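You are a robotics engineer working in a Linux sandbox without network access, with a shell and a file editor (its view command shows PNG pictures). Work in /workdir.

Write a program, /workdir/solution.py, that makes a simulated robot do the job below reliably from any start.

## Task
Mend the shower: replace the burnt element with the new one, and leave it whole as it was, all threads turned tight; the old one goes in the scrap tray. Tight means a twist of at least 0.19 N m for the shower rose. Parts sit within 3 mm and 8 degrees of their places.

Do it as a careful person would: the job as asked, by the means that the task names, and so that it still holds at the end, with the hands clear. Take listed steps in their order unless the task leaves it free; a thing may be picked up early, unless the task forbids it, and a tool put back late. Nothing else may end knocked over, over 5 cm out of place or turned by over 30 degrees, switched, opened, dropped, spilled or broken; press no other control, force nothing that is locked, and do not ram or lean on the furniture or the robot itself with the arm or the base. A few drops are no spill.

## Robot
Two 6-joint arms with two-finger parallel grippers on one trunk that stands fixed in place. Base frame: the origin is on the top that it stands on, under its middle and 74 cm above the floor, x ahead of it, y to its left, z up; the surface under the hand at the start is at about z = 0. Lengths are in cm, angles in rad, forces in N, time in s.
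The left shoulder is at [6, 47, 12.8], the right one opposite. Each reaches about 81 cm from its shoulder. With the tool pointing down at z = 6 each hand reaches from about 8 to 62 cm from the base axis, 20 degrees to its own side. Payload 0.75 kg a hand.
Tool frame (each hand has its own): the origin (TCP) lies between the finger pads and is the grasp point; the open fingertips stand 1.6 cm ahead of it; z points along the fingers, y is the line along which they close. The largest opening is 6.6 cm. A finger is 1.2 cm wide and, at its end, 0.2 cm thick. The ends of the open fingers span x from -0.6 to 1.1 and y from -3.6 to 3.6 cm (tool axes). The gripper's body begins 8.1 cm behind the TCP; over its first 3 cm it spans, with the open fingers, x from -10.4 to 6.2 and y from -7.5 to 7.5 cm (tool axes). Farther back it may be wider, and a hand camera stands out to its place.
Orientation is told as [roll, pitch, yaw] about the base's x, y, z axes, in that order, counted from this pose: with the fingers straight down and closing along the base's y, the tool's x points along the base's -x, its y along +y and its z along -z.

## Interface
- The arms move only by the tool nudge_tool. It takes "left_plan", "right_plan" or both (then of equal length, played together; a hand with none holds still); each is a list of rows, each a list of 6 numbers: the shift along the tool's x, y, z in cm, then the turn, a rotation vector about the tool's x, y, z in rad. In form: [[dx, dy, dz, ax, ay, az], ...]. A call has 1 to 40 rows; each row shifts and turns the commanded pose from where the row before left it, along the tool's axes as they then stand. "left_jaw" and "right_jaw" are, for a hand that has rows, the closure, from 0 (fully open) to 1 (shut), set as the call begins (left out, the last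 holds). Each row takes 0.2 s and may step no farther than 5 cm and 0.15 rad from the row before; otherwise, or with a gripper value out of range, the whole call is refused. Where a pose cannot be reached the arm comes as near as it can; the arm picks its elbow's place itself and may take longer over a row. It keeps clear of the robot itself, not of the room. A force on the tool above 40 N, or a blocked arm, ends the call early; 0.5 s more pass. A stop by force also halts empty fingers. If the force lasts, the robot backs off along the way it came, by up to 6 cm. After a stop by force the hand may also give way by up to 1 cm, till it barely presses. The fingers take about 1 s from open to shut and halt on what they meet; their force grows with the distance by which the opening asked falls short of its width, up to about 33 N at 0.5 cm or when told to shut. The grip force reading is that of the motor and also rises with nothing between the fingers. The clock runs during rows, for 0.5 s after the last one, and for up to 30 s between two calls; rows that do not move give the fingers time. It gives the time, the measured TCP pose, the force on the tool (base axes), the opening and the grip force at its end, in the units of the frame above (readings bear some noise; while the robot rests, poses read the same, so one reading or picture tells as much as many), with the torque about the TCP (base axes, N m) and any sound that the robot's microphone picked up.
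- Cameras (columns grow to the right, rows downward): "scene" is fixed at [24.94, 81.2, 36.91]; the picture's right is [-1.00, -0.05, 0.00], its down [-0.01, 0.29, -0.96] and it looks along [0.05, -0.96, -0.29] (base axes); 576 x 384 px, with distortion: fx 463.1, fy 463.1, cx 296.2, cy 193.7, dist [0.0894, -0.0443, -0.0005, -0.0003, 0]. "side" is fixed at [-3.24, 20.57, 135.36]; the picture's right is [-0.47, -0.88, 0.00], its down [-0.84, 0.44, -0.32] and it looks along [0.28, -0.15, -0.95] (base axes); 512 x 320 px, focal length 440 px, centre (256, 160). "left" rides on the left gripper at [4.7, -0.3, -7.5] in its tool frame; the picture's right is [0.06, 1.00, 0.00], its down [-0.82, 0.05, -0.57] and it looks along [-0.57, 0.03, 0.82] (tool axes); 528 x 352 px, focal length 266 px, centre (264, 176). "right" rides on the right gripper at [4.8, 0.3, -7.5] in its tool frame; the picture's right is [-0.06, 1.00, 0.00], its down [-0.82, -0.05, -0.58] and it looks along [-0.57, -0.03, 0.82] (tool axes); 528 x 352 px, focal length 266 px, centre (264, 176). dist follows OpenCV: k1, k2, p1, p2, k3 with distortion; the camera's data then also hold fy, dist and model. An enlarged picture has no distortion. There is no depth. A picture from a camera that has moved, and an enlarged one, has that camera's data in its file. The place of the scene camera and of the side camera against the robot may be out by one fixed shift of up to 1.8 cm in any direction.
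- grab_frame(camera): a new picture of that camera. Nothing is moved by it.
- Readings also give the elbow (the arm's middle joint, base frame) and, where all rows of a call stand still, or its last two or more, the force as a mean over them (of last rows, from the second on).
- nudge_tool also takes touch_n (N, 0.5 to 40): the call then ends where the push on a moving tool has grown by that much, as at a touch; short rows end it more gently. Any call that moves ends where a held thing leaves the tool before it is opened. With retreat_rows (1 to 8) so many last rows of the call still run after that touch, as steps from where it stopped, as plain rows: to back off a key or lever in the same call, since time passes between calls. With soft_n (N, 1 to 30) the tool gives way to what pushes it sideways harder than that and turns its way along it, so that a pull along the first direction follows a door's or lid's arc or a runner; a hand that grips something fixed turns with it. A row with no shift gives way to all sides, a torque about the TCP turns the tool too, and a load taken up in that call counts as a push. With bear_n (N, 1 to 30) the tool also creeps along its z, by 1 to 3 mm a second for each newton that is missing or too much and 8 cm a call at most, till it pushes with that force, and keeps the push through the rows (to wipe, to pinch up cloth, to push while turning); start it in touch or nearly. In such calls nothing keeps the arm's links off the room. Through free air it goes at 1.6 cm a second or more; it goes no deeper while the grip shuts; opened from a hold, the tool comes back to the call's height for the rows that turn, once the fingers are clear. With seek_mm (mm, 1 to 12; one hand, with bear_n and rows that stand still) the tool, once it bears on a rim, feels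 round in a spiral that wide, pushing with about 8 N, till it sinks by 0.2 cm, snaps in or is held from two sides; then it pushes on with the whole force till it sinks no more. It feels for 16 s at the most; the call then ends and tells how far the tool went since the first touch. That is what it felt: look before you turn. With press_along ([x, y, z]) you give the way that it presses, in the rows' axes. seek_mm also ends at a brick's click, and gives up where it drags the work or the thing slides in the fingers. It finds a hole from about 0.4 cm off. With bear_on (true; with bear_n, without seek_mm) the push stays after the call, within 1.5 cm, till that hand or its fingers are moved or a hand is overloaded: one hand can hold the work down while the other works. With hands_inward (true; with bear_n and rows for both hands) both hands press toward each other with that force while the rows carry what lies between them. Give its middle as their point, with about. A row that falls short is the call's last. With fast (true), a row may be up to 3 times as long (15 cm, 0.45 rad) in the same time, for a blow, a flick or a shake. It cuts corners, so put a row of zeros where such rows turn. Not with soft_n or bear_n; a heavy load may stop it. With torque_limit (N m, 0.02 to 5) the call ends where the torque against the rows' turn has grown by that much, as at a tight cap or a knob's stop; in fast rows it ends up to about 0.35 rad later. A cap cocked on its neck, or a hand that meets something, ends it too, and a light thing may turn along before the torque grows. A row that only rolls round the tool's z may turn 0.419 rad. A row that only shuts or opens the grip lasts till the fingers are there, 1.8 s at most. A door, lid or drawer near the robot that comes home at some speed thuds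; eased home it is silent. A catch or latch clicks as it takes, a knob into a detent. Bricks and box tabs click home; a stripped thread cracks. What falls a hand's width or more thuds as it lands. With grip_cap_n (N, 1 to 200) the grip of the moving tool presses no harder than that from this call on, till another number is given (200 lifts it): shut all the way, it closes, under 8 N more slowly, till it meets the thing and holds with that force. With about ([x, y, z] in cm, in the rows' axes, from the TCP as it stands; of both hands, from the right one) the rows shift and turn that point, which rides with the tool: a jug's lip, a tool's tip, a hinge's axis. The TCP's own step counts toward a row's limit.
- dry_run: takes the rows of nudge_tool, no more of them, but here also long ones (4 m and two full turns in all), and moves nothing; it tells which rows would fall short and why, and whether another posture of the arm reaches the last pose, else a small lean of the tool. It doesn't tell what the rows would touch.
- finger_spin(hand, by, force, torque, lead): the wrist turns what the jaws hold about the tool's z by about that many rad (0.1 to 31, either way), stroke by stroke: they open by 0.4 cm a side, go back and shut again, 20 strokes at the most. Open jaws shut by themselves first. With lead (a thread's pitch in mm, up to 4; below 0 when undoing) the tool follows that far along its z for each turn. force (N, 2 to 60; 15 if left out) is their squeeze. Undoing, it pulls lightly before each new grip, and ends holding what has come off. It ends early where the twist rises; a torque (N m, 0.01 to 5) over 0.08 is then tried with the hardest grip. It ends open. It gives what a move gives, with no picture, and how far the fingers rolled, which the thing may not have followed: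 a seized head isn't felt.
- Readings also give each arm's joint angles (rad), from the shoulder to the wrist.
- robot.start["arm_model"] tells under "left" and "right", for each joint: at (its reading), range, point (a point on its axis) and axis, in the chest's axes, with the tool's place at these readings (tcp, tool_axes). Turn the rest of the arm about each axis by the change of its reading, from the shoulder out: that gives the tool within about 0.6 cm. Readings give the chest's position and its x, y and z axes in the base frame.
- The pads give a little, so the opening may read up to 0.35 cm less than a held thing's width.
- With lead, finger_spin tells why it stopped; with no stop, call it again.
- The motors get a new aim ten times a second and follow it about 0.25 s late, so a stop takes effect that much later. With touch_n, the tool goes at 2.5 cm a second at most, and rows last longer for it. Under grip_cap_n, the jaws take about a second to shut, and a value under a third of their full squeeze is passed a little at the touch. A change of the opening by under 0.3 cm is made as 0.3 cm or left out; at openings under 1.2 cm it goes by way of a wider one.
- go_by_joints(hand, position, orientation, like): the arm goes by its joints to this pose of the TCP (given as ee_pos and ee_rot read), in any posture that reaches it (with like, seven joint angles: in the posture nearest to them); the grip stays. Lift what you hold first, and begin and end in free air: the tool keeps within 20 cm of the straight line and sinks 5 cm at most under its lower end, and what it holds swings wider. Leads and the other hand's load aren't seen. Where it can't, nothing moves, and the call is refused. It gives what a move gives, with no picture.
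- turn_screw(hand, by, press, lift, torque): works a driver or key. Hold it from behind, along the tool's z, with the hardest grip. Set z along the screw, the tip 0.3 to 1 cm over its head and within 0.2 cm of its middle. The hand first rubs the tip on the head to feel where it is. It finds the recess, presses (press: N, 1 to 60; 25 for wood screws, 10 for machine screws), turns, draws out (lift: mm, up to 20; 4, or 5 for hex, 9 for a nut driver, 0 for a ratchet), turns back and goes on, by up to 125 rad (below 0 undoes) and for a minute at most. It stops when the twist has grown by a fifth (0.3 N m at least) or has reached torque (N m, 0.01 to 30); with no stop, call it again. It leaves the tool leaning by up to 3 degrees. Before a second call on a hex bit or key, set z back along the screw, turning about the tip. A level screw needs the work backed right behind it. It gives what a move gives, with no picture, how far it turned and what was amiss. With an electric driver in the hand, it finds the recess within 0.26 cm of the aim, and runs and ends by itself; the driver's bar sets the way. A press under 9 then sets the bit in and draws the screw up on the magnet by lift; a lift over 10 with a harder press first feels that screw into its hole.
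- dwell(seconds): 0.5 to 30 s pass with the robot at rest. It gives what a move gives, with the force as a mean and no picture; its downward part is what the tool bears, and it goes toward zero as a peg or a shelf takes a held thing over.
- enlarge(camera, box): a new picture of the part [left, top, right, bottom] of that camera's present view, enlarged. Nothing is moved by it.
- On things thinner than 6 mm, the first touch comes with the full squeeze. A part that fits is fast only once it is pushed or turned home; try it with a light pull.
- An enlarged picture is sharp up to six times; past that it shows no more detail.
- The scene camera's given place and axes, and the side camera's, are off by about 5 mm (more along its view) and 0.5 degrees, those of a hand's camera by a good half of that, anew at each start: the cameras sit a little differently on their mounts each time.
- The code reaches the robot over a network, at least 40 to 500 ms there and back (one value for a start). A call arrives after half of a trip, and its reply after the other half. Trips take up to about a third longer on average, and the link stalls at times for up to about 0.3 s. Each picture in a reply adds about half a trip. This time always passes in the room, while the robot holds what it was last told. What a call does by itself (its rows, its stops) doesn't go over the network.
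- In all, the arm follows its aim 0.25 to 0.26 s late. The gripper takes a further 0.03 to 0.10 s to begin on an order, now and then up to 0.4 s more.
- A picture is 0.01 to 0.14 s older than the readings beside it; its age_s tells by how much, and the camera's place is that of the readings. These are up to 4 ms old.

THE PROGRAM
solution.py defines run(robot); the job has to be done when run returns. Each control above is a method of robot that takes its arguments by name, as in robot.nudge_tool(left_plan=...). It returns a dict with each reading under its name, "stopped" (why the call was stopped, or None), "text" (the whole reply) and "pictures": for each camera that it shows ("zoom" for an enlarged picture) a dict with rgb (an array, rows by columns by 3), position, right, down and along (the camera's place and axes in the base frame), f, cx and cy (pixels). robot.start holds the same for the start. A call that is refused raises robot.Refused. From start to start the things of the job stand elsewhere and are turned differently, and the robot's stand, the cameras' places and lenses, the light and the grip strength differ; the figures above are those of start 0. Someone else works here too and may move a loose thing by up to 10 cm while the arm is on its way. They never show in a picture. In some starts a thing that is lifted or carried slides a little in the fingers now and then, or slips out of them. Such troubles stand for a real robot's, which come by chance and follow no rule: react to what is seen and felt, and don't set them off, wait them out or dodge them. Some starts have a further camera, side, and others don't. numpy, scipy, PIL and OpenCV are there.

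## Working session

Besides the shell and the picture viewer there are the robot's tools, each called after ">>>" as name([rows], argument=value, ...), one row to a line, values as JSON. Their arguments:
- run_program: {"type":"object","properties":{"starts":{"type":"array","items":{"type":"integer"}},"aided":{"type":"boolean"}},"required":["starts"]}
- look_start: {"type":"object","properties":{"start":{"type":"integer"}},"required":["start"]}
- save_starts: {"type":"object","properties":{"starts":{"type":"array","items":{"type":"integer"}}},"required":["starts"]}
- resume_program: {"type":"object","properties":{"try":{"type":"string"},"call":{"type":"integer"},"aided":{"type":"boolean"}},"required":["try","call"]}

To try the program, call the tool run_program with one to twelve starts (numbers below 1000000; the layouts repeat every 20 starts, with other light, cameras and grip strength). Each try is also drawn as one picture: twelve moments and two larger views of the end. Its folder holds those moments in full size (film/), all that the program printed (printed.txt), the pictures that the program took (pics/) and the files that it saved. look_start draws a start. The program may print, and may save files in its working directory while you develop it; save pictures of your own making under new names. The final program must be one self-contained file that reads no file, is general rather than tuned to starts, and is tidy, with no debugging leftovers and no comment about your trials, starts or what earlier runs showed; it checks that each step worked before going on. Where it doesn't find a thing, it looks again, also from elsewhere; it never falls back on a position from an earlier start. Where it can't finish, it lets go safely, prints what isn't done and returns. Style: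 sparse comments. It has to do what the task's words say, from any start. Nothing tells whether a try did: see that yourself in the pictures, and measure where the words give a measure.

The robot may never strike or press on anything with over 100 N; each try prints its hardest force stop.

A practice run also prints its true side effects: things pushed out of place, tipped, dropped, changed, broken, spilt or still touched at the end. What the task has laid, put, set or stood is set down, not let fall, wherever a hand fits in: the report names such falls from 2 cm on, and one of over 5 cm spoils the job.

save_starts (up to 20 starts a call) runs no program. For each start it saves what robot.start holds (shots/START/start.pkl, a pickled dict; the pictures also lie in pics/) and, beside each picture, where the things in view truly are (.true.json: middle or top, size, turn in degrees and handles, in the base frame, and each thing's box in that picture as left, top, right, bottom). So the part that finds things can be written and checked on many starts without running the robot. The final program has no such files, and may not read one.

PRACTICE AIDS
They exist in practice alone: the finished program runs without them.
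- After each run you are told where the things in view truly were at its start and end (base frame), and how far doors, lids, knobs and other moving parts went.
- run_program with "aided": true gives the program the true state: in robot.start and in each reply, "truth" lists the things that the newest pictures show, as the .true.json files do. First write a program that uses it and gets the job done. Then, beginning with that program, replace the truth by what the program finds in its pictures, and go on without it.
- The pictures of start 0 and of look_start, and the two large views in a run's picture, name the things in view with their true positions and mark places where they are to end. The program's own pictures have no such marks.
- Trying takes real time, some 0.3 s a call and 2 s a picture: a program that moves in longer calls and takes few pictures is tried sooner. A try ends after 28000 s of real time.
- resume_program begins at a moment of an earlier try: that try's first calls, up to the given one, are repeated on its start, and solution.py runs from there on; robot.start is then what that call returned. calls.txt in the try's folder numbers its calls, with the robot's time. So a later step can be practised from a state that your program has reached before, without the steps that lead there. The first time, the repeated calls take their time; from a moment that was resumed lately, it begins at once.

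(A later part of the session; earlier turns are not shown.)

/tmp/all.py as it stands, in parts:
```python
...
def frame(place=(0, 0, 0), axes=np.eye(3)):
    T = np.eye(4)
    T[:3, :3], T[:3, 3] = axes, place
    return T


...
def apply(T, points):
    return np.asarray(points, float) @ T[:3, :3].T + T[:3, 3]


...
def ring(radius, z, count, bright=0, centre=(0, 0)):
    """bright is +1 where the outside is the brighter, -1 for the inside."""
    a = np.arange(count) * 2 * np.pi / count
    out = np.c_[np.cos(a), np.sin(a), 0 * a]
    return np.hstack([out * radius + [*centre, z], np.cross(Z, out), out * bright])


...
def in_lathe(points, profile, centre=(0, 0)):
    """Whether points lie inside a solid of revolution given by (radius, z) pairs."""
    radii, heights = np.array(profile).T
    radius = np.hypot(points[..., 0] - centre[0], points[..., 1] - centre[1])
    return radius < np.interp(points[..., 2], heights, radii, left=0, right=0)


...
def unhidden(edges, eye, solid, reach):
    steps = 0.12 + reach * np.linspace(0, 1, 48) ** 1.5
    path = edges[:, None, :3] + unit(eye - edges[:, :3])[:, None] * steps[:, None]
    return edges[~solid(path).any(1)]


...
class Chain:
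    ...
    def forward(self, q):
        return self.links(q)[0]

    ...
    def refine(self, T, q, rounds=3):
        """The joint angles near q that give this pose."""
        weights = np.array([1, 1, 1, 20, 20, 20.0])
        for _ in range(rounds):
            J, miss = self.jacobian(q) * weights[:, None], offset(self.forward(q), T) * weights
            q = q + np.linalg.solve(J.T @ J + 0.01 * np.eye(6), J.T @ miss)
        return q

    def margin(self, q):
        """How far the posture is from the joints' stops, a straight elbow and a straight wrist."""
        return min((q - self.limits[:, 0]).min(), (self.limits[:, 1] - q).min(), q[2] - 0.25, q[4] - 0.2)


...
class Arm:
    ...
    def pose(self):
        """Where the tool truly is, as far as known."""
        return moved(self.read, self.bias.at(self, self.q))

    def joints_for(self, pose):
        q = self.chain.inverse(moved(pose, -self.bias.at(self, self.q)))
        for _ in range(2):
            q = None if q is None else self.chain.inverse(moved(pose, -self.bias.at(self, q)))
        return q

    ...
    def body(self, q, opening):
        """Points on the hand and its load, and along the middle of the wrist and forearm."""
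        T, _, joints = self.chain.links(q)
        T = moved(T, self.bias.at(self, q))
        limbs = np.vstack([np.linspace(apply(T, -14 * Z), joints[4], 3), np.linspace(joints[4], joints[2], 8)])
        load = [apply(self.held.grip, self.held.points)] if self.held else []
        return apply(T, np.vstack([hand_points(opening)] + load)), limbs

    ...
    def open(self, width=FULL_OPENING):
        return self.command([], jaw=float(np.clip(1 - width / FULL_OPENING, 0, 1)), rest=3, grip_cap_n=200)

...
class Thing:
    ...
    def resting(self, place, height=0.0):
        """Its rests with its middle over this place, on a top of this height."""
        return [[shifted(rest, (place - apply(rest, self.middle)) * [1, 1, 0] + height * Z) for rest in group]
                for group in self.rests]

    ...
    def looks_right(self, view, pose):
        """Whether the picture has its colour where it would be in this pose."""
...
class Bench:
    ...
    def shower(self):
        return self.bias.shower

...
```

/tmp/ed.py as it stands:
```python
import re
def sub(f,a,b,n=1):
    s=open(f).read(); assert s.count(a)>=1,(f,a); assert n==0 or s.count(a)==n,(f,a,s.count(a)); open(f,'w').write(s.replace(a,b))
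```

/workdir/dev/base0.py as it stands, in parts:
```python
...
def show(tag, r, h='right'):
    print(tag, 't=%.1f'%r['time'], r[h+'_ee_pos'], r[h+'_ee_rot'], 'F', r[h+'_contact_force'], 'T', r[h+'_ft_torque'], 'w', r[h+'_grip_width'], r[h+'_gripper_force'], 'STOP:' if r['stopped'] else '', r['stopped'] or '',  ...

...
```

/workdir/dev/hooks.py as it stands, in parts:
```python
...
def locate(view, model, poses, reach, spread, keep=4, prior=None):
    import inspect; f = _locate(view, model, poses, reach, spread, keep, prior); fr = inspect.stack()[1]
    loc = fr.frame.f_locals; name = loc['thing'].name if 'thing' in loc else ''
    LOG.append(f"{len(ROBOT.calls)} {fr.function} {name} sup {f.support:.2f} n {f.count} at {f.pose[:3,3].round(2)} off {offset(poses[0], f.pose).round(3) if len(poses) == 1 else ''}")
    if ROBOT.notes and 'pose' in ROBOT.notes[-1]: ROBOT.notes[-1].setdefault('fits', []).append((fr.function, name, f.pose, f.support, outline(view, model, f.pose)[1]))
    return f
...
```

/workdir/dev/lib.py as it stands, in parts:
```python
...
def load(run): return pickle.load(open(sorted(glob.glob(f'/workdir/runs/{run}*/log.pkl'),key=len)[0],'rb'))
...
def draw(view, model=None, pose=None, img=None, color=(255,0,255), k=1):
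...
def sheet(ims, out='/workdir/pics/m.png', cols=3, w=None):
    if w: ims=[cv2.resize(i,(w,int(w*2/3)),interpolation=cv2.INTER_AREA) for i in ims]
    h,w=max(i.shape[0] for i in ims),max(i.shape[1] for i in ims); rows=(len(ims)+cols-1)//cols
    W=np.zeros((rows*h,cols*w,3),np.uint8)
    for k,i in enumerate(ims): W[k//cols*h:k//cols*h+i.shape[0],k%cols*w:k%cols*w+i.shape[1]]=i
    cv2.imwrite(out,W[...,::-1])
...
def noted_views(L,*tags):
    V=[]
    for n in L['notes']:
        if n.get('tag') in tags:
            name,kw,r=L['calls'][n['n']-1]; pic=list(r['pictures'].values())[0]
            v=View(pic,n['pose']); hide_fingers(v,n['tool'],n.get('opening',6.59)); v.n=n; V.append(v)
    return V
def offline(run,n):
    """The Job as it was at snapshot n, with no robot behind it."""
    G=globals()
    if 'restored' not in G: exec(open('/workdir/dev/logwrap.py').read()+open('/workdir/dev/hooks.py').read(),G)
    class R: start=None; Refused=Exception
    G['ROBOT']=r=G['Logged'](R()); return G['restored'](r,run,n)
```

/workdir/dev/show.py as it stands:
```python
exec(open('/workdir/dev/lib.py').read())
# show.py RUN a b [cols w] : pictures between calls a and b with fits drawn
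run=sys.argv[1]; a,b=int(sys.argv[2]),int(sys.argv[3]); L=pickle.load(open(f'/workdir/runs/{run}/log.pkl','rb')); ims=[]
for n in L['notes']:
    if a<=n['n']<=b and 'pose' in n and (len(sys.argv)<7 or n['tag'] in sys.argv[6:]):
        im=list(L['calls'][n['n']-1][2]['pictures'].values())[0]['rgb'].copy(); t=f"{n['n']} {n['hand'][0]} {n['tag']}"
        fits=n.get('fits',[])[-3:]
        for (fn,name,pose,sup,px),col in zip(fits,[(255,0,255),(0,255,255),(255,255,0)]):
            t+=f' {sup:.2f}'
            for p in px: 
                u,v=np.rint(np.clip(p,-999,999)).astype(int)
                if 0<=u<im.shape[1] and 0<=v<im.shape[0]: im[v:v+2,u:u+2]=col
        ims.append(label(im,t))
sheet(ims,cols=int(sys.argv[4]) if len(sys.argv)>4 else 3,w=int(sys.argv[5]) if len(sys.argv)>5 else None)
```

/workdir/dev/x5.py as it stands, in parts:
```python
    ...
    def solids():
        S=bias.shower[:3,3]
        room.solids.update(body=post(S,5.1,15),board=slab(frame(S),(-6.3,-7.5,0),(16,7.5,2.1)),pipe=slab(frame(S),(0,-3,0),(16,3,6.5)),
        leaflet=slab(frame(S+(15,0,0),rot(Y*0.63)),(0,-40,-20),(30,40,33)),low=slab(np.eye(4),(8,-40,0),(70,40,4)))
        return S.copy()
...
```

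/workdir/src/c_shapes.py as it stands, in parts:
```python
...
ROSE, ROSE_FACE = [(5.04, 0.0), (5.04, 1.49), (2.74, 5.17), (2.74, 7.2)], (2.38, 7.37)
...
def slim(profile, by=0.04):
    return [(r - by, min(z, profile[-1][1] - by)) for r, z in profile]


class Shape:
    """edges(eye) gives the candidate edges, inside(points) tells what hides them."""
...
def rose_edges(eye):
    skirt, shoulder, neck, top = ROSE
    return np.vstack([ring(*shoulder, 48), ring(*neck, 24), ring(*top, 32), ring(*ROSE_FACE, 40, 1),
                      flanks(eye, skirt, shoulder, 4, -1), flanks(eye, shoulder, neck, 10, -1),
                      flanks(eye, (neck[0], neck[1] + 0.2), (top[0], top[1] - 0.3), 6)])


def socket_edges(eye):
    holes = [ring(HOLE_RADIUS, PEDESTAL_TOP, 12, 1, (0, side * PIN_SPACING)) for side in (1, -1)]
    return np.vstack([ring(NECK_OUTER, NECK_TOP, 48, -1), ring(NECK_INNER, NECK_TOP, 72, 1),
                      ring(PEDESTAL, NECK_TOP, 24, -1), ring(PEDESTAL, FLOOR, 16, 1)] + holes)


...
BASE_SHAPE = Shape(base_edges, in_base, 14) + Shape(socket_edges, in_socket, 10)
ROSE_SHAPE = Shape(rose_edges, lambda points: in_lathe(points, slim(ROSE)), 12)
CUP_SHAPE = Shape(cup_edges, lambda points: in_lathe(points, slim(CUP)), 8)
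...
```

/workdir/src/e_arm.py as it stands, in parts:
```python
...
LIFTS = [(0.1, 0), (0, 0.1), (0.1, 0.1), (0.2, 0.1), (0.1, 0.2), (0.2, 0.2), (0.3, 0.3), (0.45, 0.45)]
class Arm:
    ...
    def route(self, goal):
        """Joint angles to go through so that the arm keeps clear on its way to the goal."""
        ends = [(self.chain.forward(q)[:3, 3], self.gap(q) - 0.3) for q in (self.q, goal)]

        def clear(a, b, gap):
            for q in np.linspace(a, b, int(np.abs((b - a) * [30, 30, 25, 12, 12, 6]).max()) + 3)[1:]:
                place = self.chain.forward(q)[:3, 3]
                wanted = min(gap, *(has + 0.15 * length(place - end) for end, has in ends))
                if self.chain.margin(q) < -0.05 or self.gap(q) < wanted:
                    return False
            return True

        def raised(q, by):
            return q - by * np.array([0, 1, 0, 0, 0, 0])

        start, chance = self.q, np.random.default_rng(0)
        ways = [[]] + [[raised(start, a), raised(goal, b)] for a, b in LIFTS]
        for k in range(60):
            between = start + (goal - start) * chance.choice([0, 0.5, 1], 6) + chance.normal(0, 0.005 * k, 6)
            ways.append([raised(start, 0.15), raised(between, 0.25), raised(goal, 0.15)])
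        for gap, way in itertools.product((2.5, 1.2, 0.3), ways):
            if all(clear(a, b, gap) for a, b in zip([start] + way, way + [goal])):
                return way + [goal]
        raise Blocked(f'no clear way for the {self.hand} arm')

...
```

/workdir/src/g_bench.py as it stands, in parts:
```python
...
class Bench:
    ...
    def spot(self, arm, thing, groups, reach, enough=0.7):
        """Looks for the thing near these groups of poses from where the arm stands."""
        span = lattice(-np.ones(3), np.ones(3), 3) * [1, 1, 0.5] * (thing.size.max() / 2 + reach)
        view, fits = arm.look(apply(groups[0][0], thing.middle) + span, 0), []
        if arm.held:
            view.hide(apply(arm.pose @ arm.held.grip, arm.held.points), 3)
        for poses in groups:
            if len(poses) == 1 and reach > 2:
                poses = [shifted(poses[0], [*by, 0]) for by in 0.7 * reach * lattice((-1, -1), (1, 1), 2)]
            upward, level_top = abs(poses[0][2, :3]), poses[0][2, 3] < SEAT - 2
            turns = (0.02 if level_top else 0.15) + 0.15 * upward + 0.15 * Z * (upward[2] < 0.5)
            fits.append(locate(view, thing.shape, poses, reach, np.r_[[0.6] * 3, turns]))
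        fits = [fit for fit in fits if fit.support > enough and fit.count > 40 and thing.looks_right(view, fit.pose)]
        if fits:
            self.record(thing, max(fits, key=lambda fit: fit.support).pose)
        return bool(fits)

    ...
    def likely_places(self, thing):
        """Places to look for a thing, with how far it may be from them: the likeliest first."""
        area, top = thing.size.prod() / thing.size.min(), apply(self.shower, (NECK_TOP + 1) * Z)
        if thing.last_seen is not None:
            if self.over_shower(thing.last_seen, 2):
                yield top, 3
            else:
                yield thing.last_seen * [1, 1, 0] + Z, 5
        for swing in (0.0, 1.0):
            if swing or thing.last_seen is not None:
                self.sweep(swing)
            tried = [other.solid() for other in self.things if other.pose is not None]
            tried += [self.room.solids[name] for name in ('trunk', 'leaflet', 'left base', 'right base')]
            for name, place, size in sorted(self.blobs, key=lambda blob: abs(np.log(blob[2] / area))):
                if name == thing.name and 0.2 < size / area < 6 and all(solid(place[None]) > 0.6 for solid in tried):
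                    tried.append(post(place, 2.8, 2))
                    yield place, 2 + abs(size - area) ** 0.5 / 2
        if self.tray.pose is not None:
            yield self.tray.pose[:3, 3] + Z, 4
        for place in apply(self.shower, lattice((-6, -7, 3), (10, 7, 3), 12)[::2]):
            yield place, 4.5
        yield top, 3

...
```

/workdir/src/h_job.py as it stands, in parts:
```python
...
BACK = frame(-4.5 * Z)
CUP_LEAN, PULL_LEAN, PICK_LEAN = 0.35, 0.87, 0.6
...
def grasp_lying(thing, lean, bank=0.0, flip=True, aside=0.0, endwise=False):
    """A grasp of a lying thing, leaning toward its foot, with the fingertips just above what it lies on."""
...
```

View /workdir/runs/037_start400/film.png

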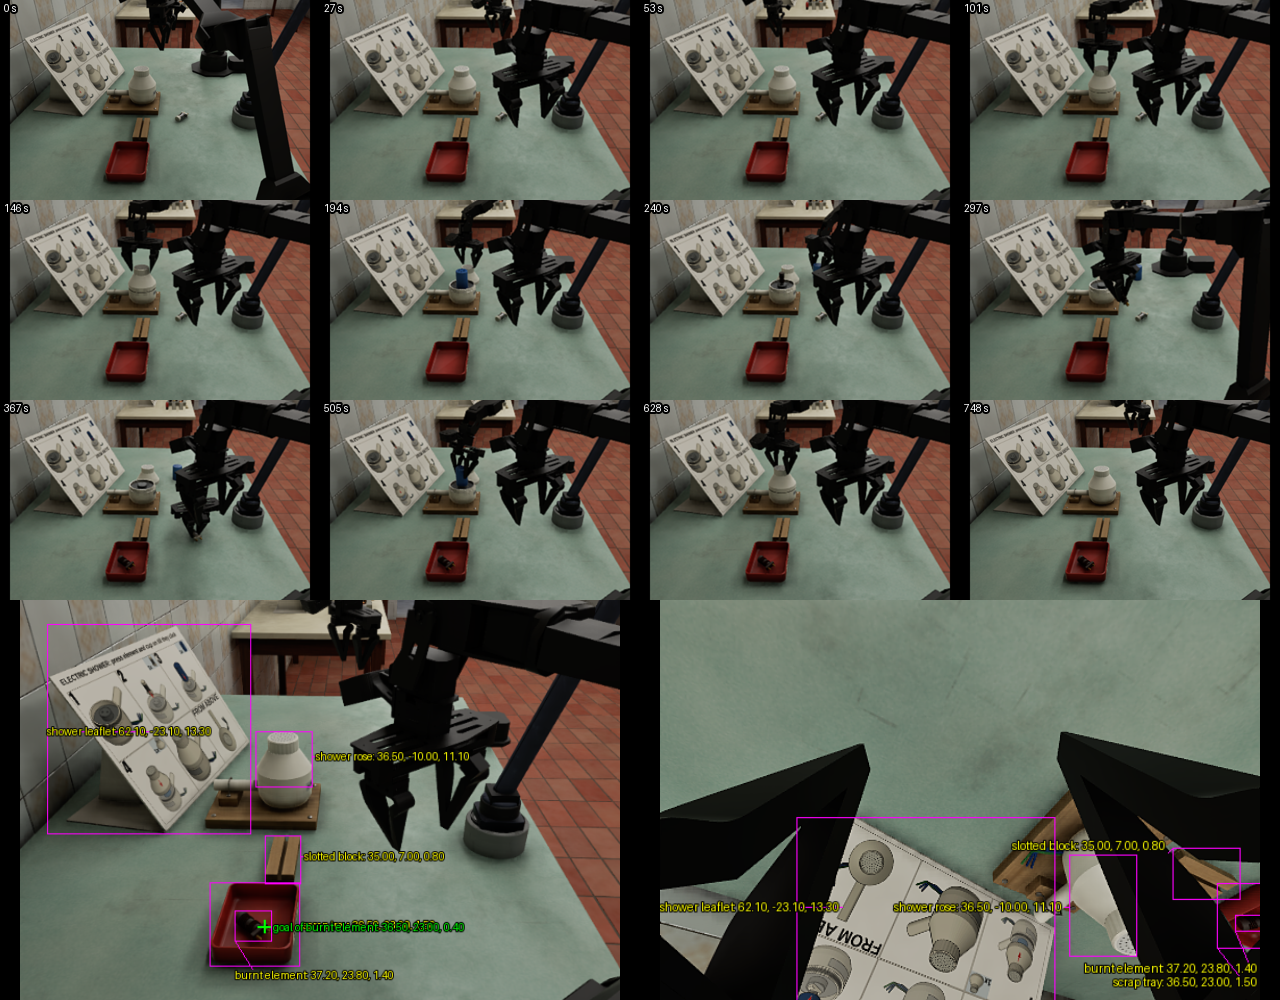

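```bash
cd /workdir; for r in 300 302 307; do echo == $r; cat runs/036_start$r/printed.txt | head -20; done; grep -n "" runs/036_start302/trace.txt | tail -40 | cut -c1-170
```

```text
== 300
scene 5 ('rose', 1, 0.5)
DROP ('rose', 1, 0.5) at call 379 [ 38.8 -19.7  21.2]
trouble: lost the rose 382
trouble: the rose was not found 480
trouble: the rose was not found 576
trouble: the rose was not found 664
GAVE UP 664 the rose was not found
real 688 s
== 302
scene 0 ('rose', 0, 0.5)
DROP ('rose', 0, 0.5) at call 94 [ 42.8 -24.3  19.1]
trouble: lost the rose 97
trouble: no clear way for the right arm 334
trouble: no clear way for the right arm 334
trouble: no clear way for the right arm 334
GAVE UP 334 no clear way for the right arm
real 482 s
== 307
scene 3 ('new element', 1, 0.5)
DROP ('new element', 1, 0.5) at call 211 [40.8 -6.8 15.1]
trouble: lost the new element 214
trouble: the new element was not found 322
trouble: the new element was not found 424
trouble: the new element was not found 532
GAVE UP 532 the new element was not found
real 637 s
163:306 < check_grip 1.0 [ 1.649  0.013  4.197  1.068 -2.602 -0.189]
164:307 see_shower  sup 0.84 n 76 at [ 37.02 -14.85   0.01] off [ 0.011 -0.026  0.013 -0.003  0.002  0.   ]
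165:307 < measure [ 0.015  0.103  2.239 -0.001  0.004  0.   ] 
166:312 > measure right 
167:312 > check_grip right
168:313 check_grip cup sup 0.90 n 103 at [ 36.99 -14.84   9.03] off [ 0.001 -0.001  0.001  0.    -0.     0.   ]
169:313 < check_grip 1.0 [ 1.649  0.011  4.196  1.068 -2.602 -0.188]
170:314 see_shower  sup 0.79 n 67 at [ 37.01 -14.83  -0.01] off [-0.    -0.006 -0.009 -0.002  0.001  0.   ]
171:314 < measure [-0.038 -0.018  1.429 -0.002 -0.001 -0.001] 
172:316 > measure right 
173:316 > check_grip right
174:317 check_grip cup sup 0.93 n 103 at [ 36.98 -14.85   8.08] off [ 0.004  0.003  0.001  0.001 -0.001 -0.   ]
175:317 < check_grip 1.0 [ 1.644  0.01   4.197  1.068 -2.603 -0.187]
176:318 see_shower  sup 0.88 n 59 at [ 37.01 -14.85  -0.01] off [-0.    -0.02  -0.015 -0.001  0.002  0.   ]
177:318 < measure [-0.039 -0.009  0.482 -0.     0.004 -0.001] 
178:320 > force right  
179:325 !! right  snap [ 9.4 10.7 18.5] 4.09
180:325 < force 1.0 
181:326 > measure right 
182:326 > check_grip right
183:327 check_grip cup sup 0.92 n 102 at [ 37.04 -14.81   7.59] off [ 0.072  0.081  0.039  0.01  -0.007  0.   ]
184:327 < check_grip 1.0 [ 1.529  0.016  4.198  1.073 -2.613 -0.179]
185:328 see_shower  sup 0.93 n 57 at [ 37.   -14.85   0.01] off [-0.006 -0.022  0.012 -0.002  0.001  0.   ]
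186:328 < measure [ 0.035  0.023 -0.015  0.007 -0.013  0.004] 
187:328 > let_go right 
188:334 > put_rose_back
189:334 > stand_up rose
190:334 > pick_lying right rose 
191:334 > take right rose  
192:334 > free_hands
193:334 > put_rose_back
194:334 > stand_up rose
195:334 > pick_lying right rose 
196:334 > take right rose  
197:334 > free_hands
198:334 > put_rose_back
199:334 > stand_up rose
200:334 > pick_lying right rose 
201:334 > take right rose  
202:334 > free_hands
```

```bash
cd /workdir; cat > /tmp/t302.py <<'E'
exec(open('/workdir/dev/lib.py').read())
J=offline('036_start302',334); a=J.right; r=J.rose
print(r.pose.round(2), 'S', J.shower[:3,3])
g=grasp_lying(r,PICK_LEAN)(r.pose)
for nm,P in (('grasp',g),('back',g@BACK)):
    q=a.joints_for(P); print(nm,P[:3,3],q, a.chain.margin(q))
    hand,limbs=a.body(q,6.6)
    print({k:(round(float(s(hand).min()),1),round(float(s(limbs).min()-5),1)) for k,s in J.room.solids.items()})
print(a.q)
hand,limbs=a.body(a.q,6.6)
print({k:(round(float(s(hand).min()),1),round(float(s(limbs).min()-5),1)) for k,s in J.room.solids.items()})
E
python /tmp/t302.py; python dev/show.py 036_start302 97 125 3 440 spot
```

```text
[[ -0.01  -1.     0.01  42.66]
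 [ -0.37  -0.01  -0.93 -24.66]
 [  0.93  -0.01  -0.37   5.39]
 [  0.     0.     0.     1.  ]] S [ 37.009 -14.826  -0.   ]
grasp [ 42.706 -30.425   3.102] [0.125 0.308 1.989 0.803 0.962 1.202] 0.7616886387092507
{'table': (1.6, 9.7), 'trunk': (42.5, 39.2), 'left base': (71.0, 76.5), 'right base': (18.7, 22.5), 'rose': (-1.8, 3.9), 'burnt element': (44.3, 50.2), 'scrap tray': (40.8, 46.5), 'board': (6.8, 15.5), 'body': (9.4, 15.1), 'pipe': (11.4, 17.3), 'new element': (13.6, 17.8), 'cup': (12.3, 17.1), 'leaflet': (6.1, 11.2), 'unseen': (6.2, 11.1), 'left': (52.5, 55.9)}
back [ 42.729 -32.966   6.816] [0.057 0.225 1.963 0.737 1.078 1.244] 0.8779708766721159
{'table': (5.3, 13.4), 'trunk': (44.3, 39.4), 'left base': (73.3, 79.3), 'right base': (19.0, 23.6), 'rose': (-0.9, 8.4), 'burnt element': (47.0, 53.6), 'scrap tray': (43.5, 50.0), 'board': (10.1, 19.8), 'body': (11.9, 18.7), 'pipe': (14.0, 21.2), 'new element': (15.7, 20.7), 'cup': (14.8, 20.0), 'leaflet': (7.9, 13.4), 'unseen': (6.9, 14.0), 'left': (53.8, 57.5)}
[0.793 0.041 1.773 0.009 1.018 0.033]
{'table': (14.7, 24.6), 'trunk': (24.6, 26.8), 'left base': (54.0, 59.3), 'right base': (28.0, 30.3), 'rose': (9.2, 16.5), 'burnt element': (31.1, 39.3), 'scrap tray': (27.5, 35.9), 'board': (12.6, 22.5), 'body': (6.0, 15.9), 'pipe': (8.3, 18.7), 'new element': (2.5, 12.0), 'cup': (1.6, 11.1), 'leaflet': (19.4, 28.2), 'unseen': (16.2, 26.9), 'left': (28.8, 32.8)}
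```

View /workdir/runs/036_start302/film.png

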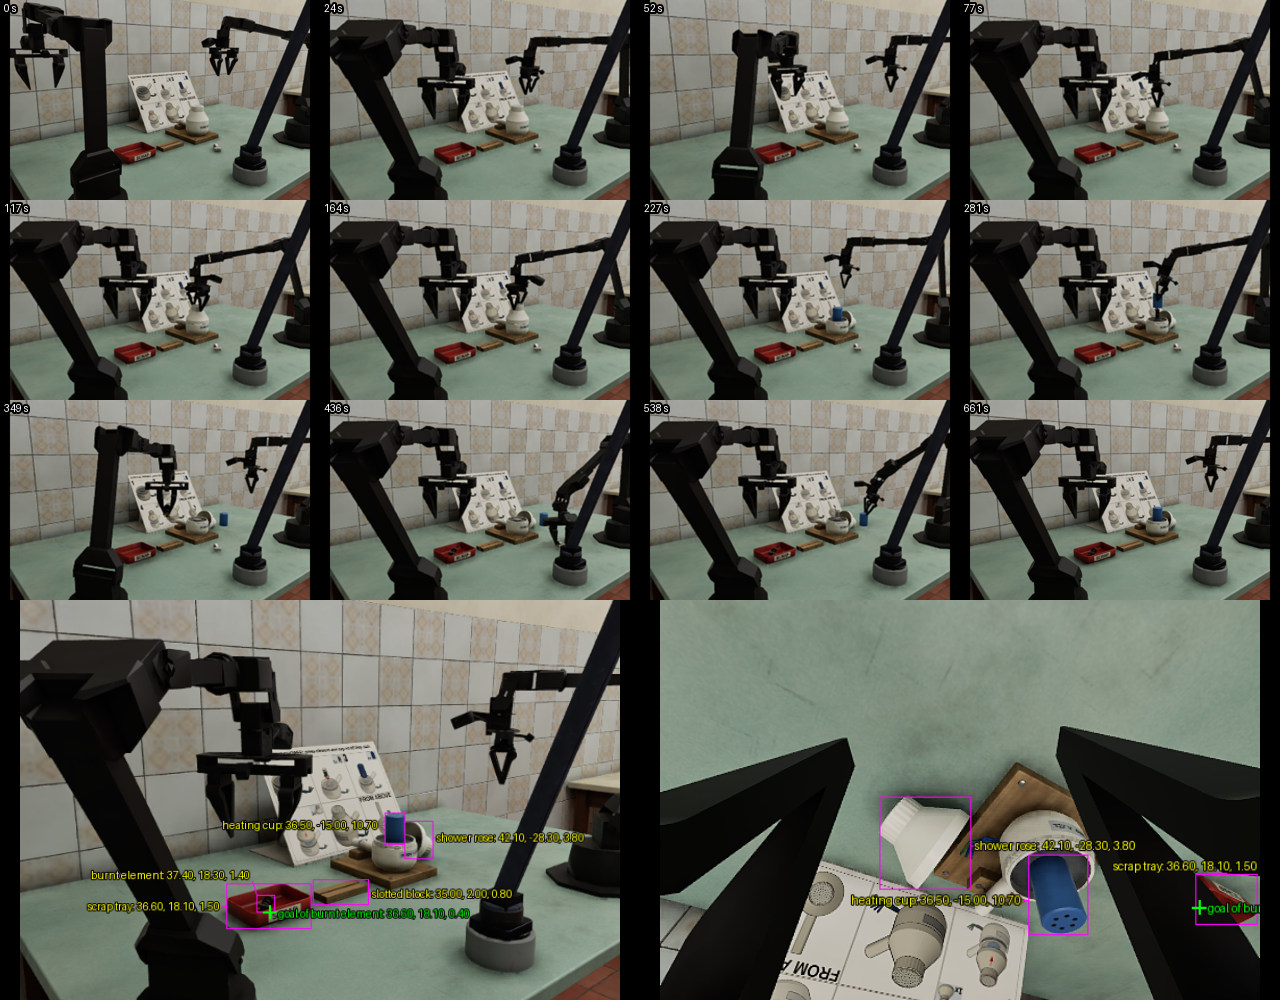

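```bash
cd /workdir; python dev/show.py 036_start300 382 420 2 640 spot; sed -n '/^38[0-9]/,/^48[0-9]/p' runs/036_start300/trace.txt | head -40 | cut -c1-150
```

```text
382 > free_hands
382 > let_go right 
388 > regain rose
388 > find rose
388 > inspect rose  
390 spot rose sup 0.32 n 148 at [ 43.03 -10.18   2.34] off 
390 spot rose sup 0.42 n 95 at [ 36.16 -13.13   7.05] off 
392 spot rose sup 0.25 n 149 at [ 42.02 -15.35   0.26] off 
392 spot rose sup 0.40 n 86 at [ 39.31 -12.84   8.32] off 
392 < inspect 0.0 
392 > sweep 
409 > sweep 
426 > inspect rose  
428 spot rose sup 0.25 n 141 at [ 52.5  -36.07   1.05] off 
428 spot rose sup 0.44 n 84 at [ 43.34 -38.75   4.94] off 
430 spot rose sup 0.27 n 141 at [ 51.33 -34.09  -0.42] off 
430 spot rose sup 0.32 n 149 at [ 55.17 -37.89   7.43] off 
430 < inspect 0.0 
430 > inspect rose  
432 spot rose sup 0.23 n 141 at [ 50.66 -34.58   0.91] off 
432 spot rose sup 0.63 n 107 at [ 47.81 -37.73   5.7 ] off 
434 spot rose sup 0.23 n 145 at [ 49.29 -38.56   1.02] off 
434 spot rose sup 0.52 n 120 at [ 47.67 -37.71   5.77] off 
434 < inspect 0.0 
434 > inspect rose  
437 spot rose sup 0.32 n 146 at [37.09 27.09 -0.01] off 
437 spot rose sup 0.48 n 86 at [33.91 24.    4.45] off 
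439 spot rose sup 0.37 n 140 at [37.31 22.43 -0.67] off 
439 spot rose sup 0.62 n 73 at [33.93 26.41  5.12] off 
439 < inspect 0.0 
439 > inspect rose  
442 spot rose sup 0.31 n 143 at [34.95 -9.21  2.22] off 
442 spot rose sup 0.38 n 114 at [ 34.2  -10.41   7.29] off 
442 spot rose sup 0.33 n 140 at [ 35.56 -12.86   3.74] off 
442 spot rose sup 0.34 n 111 at [ 36.35 -12.4    9.72] off 
444 spot rose sup 0.31 n 152 at [ 36.86 -11.07   2.38] off 
444 spot rose sup 0.39 n 150 at [ 35.62 -11.41   7.96] off 
444 spot rose sup 0.40 n 150 at [ 35.01 -11.6    4.09] off 
444 spot rose sup 0.44 n 150 at [ 34.9  -12.53   9.4 ] off 
444 < inspect 0.0 
```

View /workdir/pics/m.png

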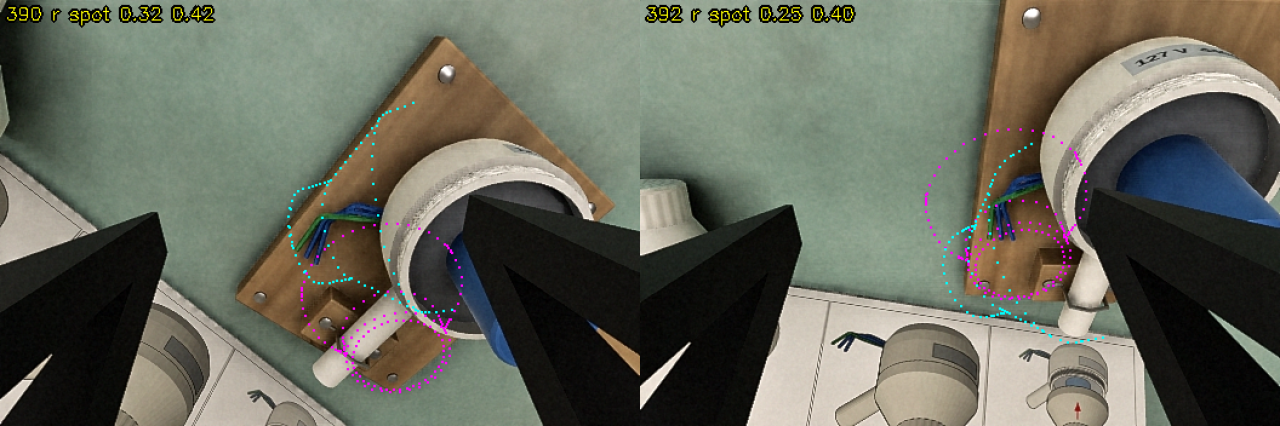

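```bash
cd /workdir; python dev/show.py 036_start300 428 434 2 640 spot
```

```text
(no output)
```

View /workdir/pics/m.png

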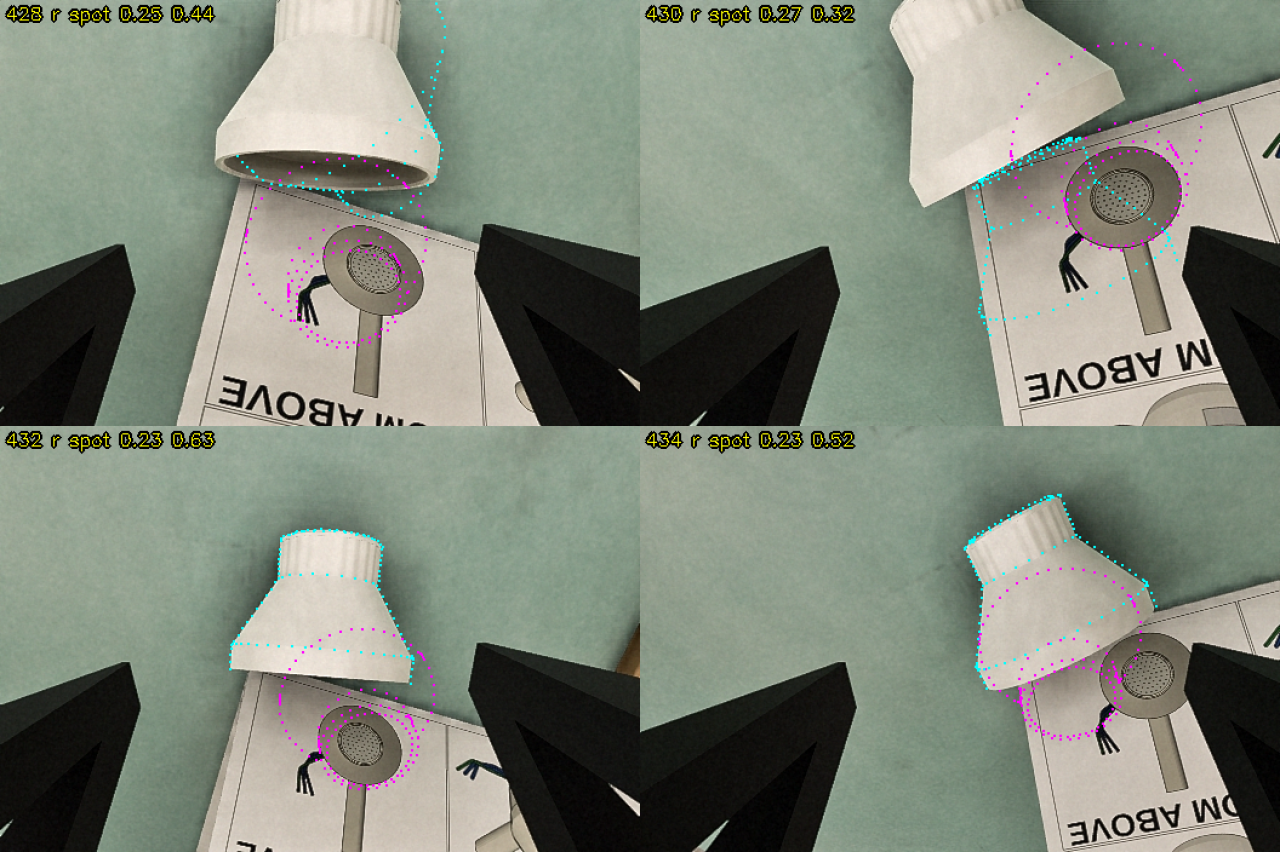

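```bash
cd /workdir; grep -n "inspect\|sweep\|find" runs/036_start307/trace.txt | sed -n 1,50p | cut -c1-100 | awk -F: '{print $2}' | tr '\n' ';'; python dev/show.py 036_start307 220 245 3 440 spot scan
```

```text
10 find_shower  sup 0.87 n 204 at [ 35.46 -13.77   0.11] off ;25 > sweep;143 > find scrap tray;143 > inspect scrap tray  ;147 < inspect 1.0 ;166 > inspect scrap tray   ;169 < inspect 1.0 ;184 > inspect scrap tray   ;187 < inspect 1.0 ;187 > find new element;187 > inspect new element  ;190 < inspect 1.0 ;220 > find new element;220 > inspect new element  ;224 < inspect 0.0 ;224 > sweep ;241 > inspect new element  ;245 < inspect 0.0 ;245 > inspect new element  ;250 < inspect 0.0 ;250 > sweep ;267 > inspect new element  ;272 < inspect 0.0 ;272 > inspect new element  ;277 < inspect 0.0 ;277 > inspect new element  ;281 < inspect 0.0 ;281 > inspect new element  ;286 < inspect 0.0 ;286 > inspect new element  ;290 < inspect 0.0 ;290 > inspect new element  ;294 < inspect 0.0 ;294 > inspect new element  ;298 < inspect 0.0 ;298 > inspect new element  ;302 < inspect 0.0 ;302 > inspect new element  ;306 < inspect 0.0 ;306 > inspect new element  ;310 < inspect 0.0 ;310 > inspect new element  ;314 < inspect 0.0 ;314 > inspect new element  ;318 < inspect 0.0 ;318 > inspect new element  ;322 < inspect 0.0 ;322 > find new element;322 > inspect new element  ;326 < inspect 0.0 ;
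```

View /workdir/pics/m.png

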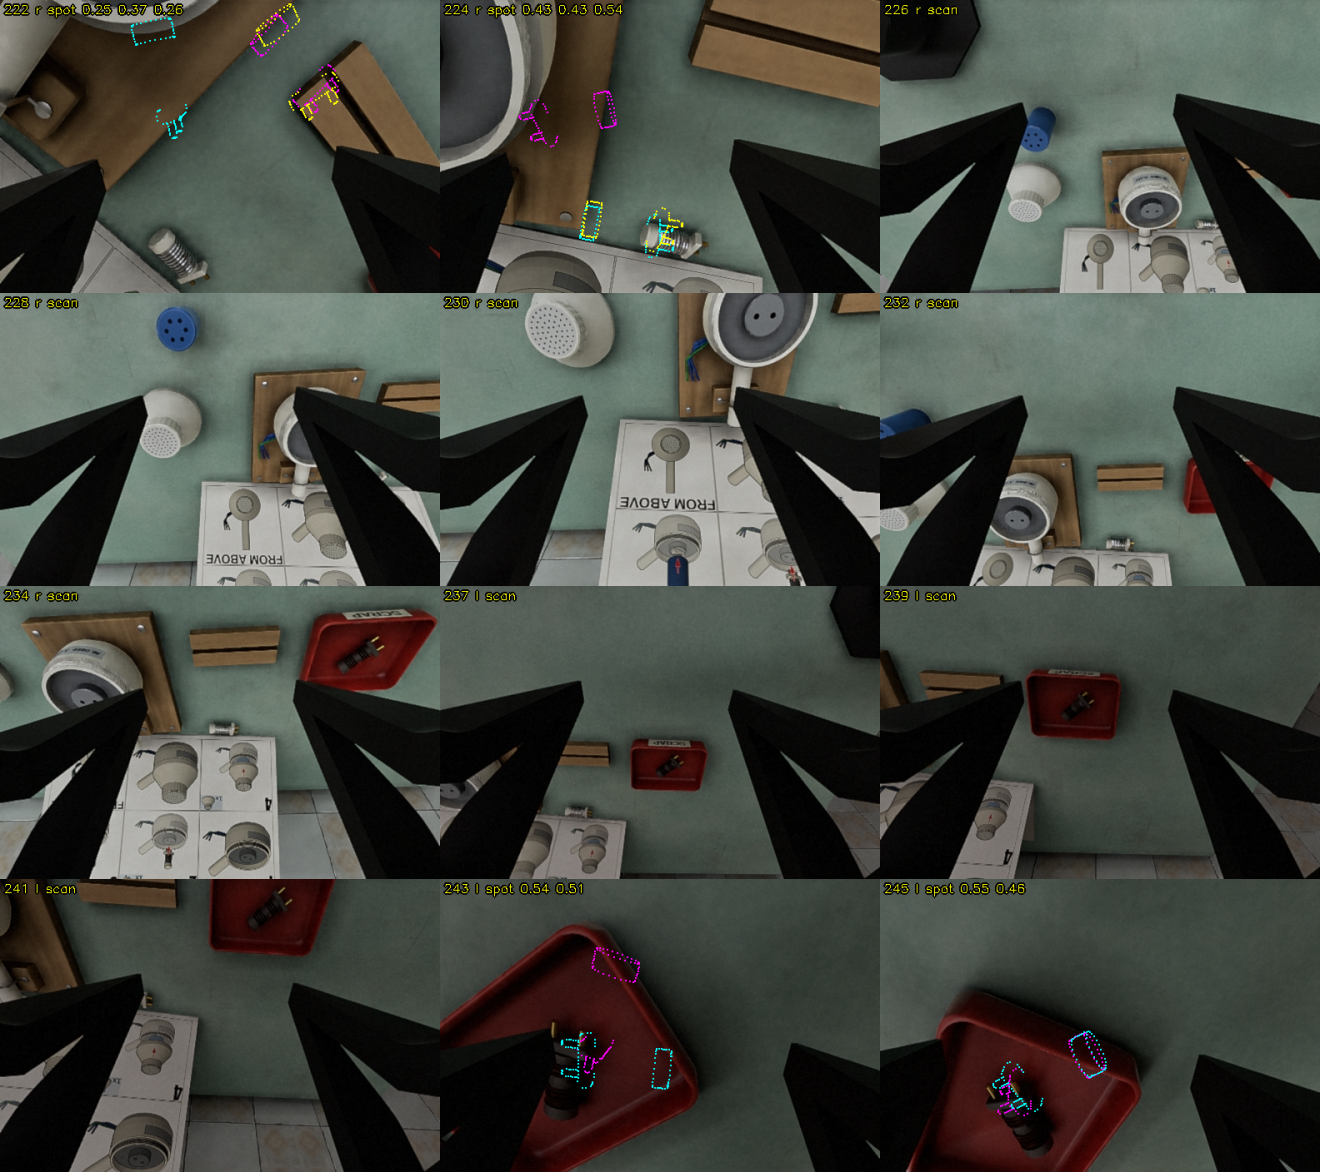

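```bash
cd /workdir; cat > /tmp/e2.py <<'E'
import sys; sys.path.insert(0,'/tmp')
from ed import sub
c='src/c_shapes.py'
sub(c,'''def socket_edges(eye):''','''def in_rose(points):
    return in_lathe(points, slim(ROSE))


def rose_contour(eye):
    """Only the edges with free air behind them: the creases of a toppled rose hardly show."""
    edges = np.vstack([rose_edges(eye), ring(*ROSE[0], 48)])
    return unhidden(edges, 2 * edges[:, :3] - eye, in_rose, 12)


def socket_edges(eye):''')
sub(c,"ROSE_SHAPE = Shape(rose_edges, lambda points: in_lathe(points, slim(ROSE)), 12)","ROSE_SHAPE, TOPPLED_ROSE_SHAPE = Shape(rose_edges, in_rose, 12), Shape(rose_contour, in_rose, 12)")
g='src/g_bench.py'
sub(g,"""            fits.append(locate(view, thing.shape, poses, reach, np.r_[[0.6] * 3, turns]))
""","""            shape = TOPPLED_ROSE_SHAPE if thing is self.rose and upward[2] < 0.8 else thing.shape
            fits.append(locate(view, shape, poses, reach, np.r_[[0.6] * 3, turns]))
""")
sub(g,"""        if self.tray.pose is not None:
            yield self.tray.pose[:3, 3] + Z, 4
""","""        if thing.last_seen is not None:
            for place in ring(9, 1, 6, centre=thing.last_seen[:2])[:, :3]:
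                yield place, 5
        if self.tray.pose is not None:
            yield self.tray.pose[:3, 3] + Z, 4
""")
e='src/e_arm.py'
sub(e,"""        start, chance = self.q, np.random.default_rng(0)
        ways = [[]] + [[raised(start, a), raised(goal, b)] for a, b in LIFTS]
""","""        start, chance = self.q, np.random.default_rng(0)
        out, back = (self.chain.refine(self.chain.forward(q) @ frame(-5 * Z), q) for q in (start, goal))
        ways = [[]] + [[raised(start, a), raised(goal, b)] for a, b in LIFTS]
        ways += [[out, raised(out, a), raised(back, b), back] for a, b in LIFTS]
""")
E
python /tmp/e2.py; cat > /tmp/t300.py <<'E'
exec(open('/workdir/dev/lib.py').read())
J=offline('036_start302',334); a=J.right; r=J.rose
g=grasp_lying(r,PICK_LEAN)(r.pose)
print(np.array(a.route(a.joints_for(g@BACK))))
L=load('036_start300'); J=offline('036_start300',388); ims=[]
for v in noted_views(L,'spot'):
    if 389<v.n['n']<480:
        f=v.n['fits'][1]; place=apply(f[2],J.rose.middle)*[1,1,0]
        if v.n['n'] in (432,434): place=np.array([50,-36,0.])
        poses=J.rose.resting(place)[1]; upward=abs(poses[0][2,:3]); turns=0.02+0.15*upward+0.15*Z
        fit=locate(v,TOPPLED_ROSE_SHAPE,poses,5,np.r_[[0.6]*3,turns]); v.table_tint=getattr(J,v.n['hand']).table_tint
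        print(v.n['n'],round(fit.support,2),fit.count,fit.pose[:3,3],J.rose.looks_right(v,fit.pose))
E
python /tmp/t300.py
```

```text
[[ 0.791 -0.034  1.703  0.009  1.164  0.033]
 [ 0.791 -0.134  1.703  0.009  1.164  0.033]
 [-0.023  0.157  1.904  0.681  1.219  1.278]
 [-0.023  0.157  1.904  0.681  1.219  1.278]
 [ 0.057  0.225  1.963  0.737  1.078  1.244]]
390 0.41 131 [ 46.38  -13.094   6.872] False
392 0.46 72 [ 41.284 -11.46    6.836] False
428 0.86 79 [ 47.898 -37.615   4.977] True
430 0.46 119 [ 55.955 -39.03    6.152] True
432 0.32 96 [ 42.982 -36.002   3.762] True
434 0.51 113 [ 48.775 -38.166   2.169] True
437 0.44 86 [34.556 25.323  5.883] False
439 0.45 82 [33.664 25.411  4.625] False
442 0.5 74 [ 33.68  -11.34    7.575] True
444 0.55 118 [35.73  -9.953  6.613] True
446 0.42 127 [ 46.534 -12.631   6.11 ] False
448 0.44 90 [ 41.406 -11.212   7.017] False
450 0.39 79 [ 43.544 -15.1     5.545] False
452 0.4 72 [ 43.186 -14.685   4.35 ] False
454 0.64 56 [ 35.568 -10.023   6.869] False
456 0.52 65 [ 34.282 -11.157   7.934] False
458 0.48 88 [ 35.732 -10.598   5.164] False
460 0.55 73 [36.292 -8.956  5.646] False
462 0.32 73 [ 43.728 -14.226   4.405] False
464 0.47 99 [ 45.234 -14.604   5.11 ] False
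466 0.44 84 [ 33.028 -10.295   5.731] True
468 0.42 123 [36.021 -8.164  5.749] True
470 0.46 69 [36.71  -9.154  5.27 ] False
472 0.4 85 [36.635 -9.676  6.18 ] True
474 0.37 91 [45.574 -5.49   5.264] True
476 0.32 97 [44.693 -3.196  4.996] False
478 0.44 82 [ 35.8   -10.655   6.106] False
```

```bash
cd /workdir; cat > /tmp/t300.py <<'E'
exec(open('/workdir/dev/lib.py').read())
L=load('036_start300'); J=offline('036_start300',388); ims=[]
V={v.n['n']:v for v in noted_views(L,'spot')}
mid=apply(V[432].n['fits'][1][2],J.rose.middle); print(mid)
for n in (428,430,432,434):
    v=V[n]; out=[]
    for d in ((0,0),(3,0),(-3,0),(0,3),(0,-3)):
        poses=J.rose.resting(mid+[*d,0])[1]; upward=abs(poses[0][2,:3]); turns=0.02+0.15*upward+0.15*Z
        fit=locate(v,TOPPLED_ROSE_SHAPE,poses,4,np.r_[[0.6]*3,turns])
        out.append((round(fit.support,2),fit.count))
    print(n,out,fit.pose[:3,3]); ims.append(draw(v,TOPPLED_ROSE_SHAPE,fit.pose))
sheet(ims,cols=2,w=600)
E
python /tmp/t300.py
```

```text
[ 44.473 -37.843   4.35 ]
428 [(0.96, 75), (0.75, 80), (0.6, 78), (0.85, 80), (0.94, 78)] [ 47.882 -37.627   5.079]
430 [(0.87, 70), (0.34, 68), (0.3, 76), (0.57, 72), (0.77, 71)] [ 47.95  -37.797   5.008]
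432 [(0.81, 103), (0.78, 102), (0.38, 103), (0.81, 102), (0.82, 102)] [ 47.844 -37.682   5.291]
434 [(0.84, 110), (0.79, 112), (0.5, 113), (0.81, 110), (0.77, 111)] [ 47.829 -37.774   5.281]
```

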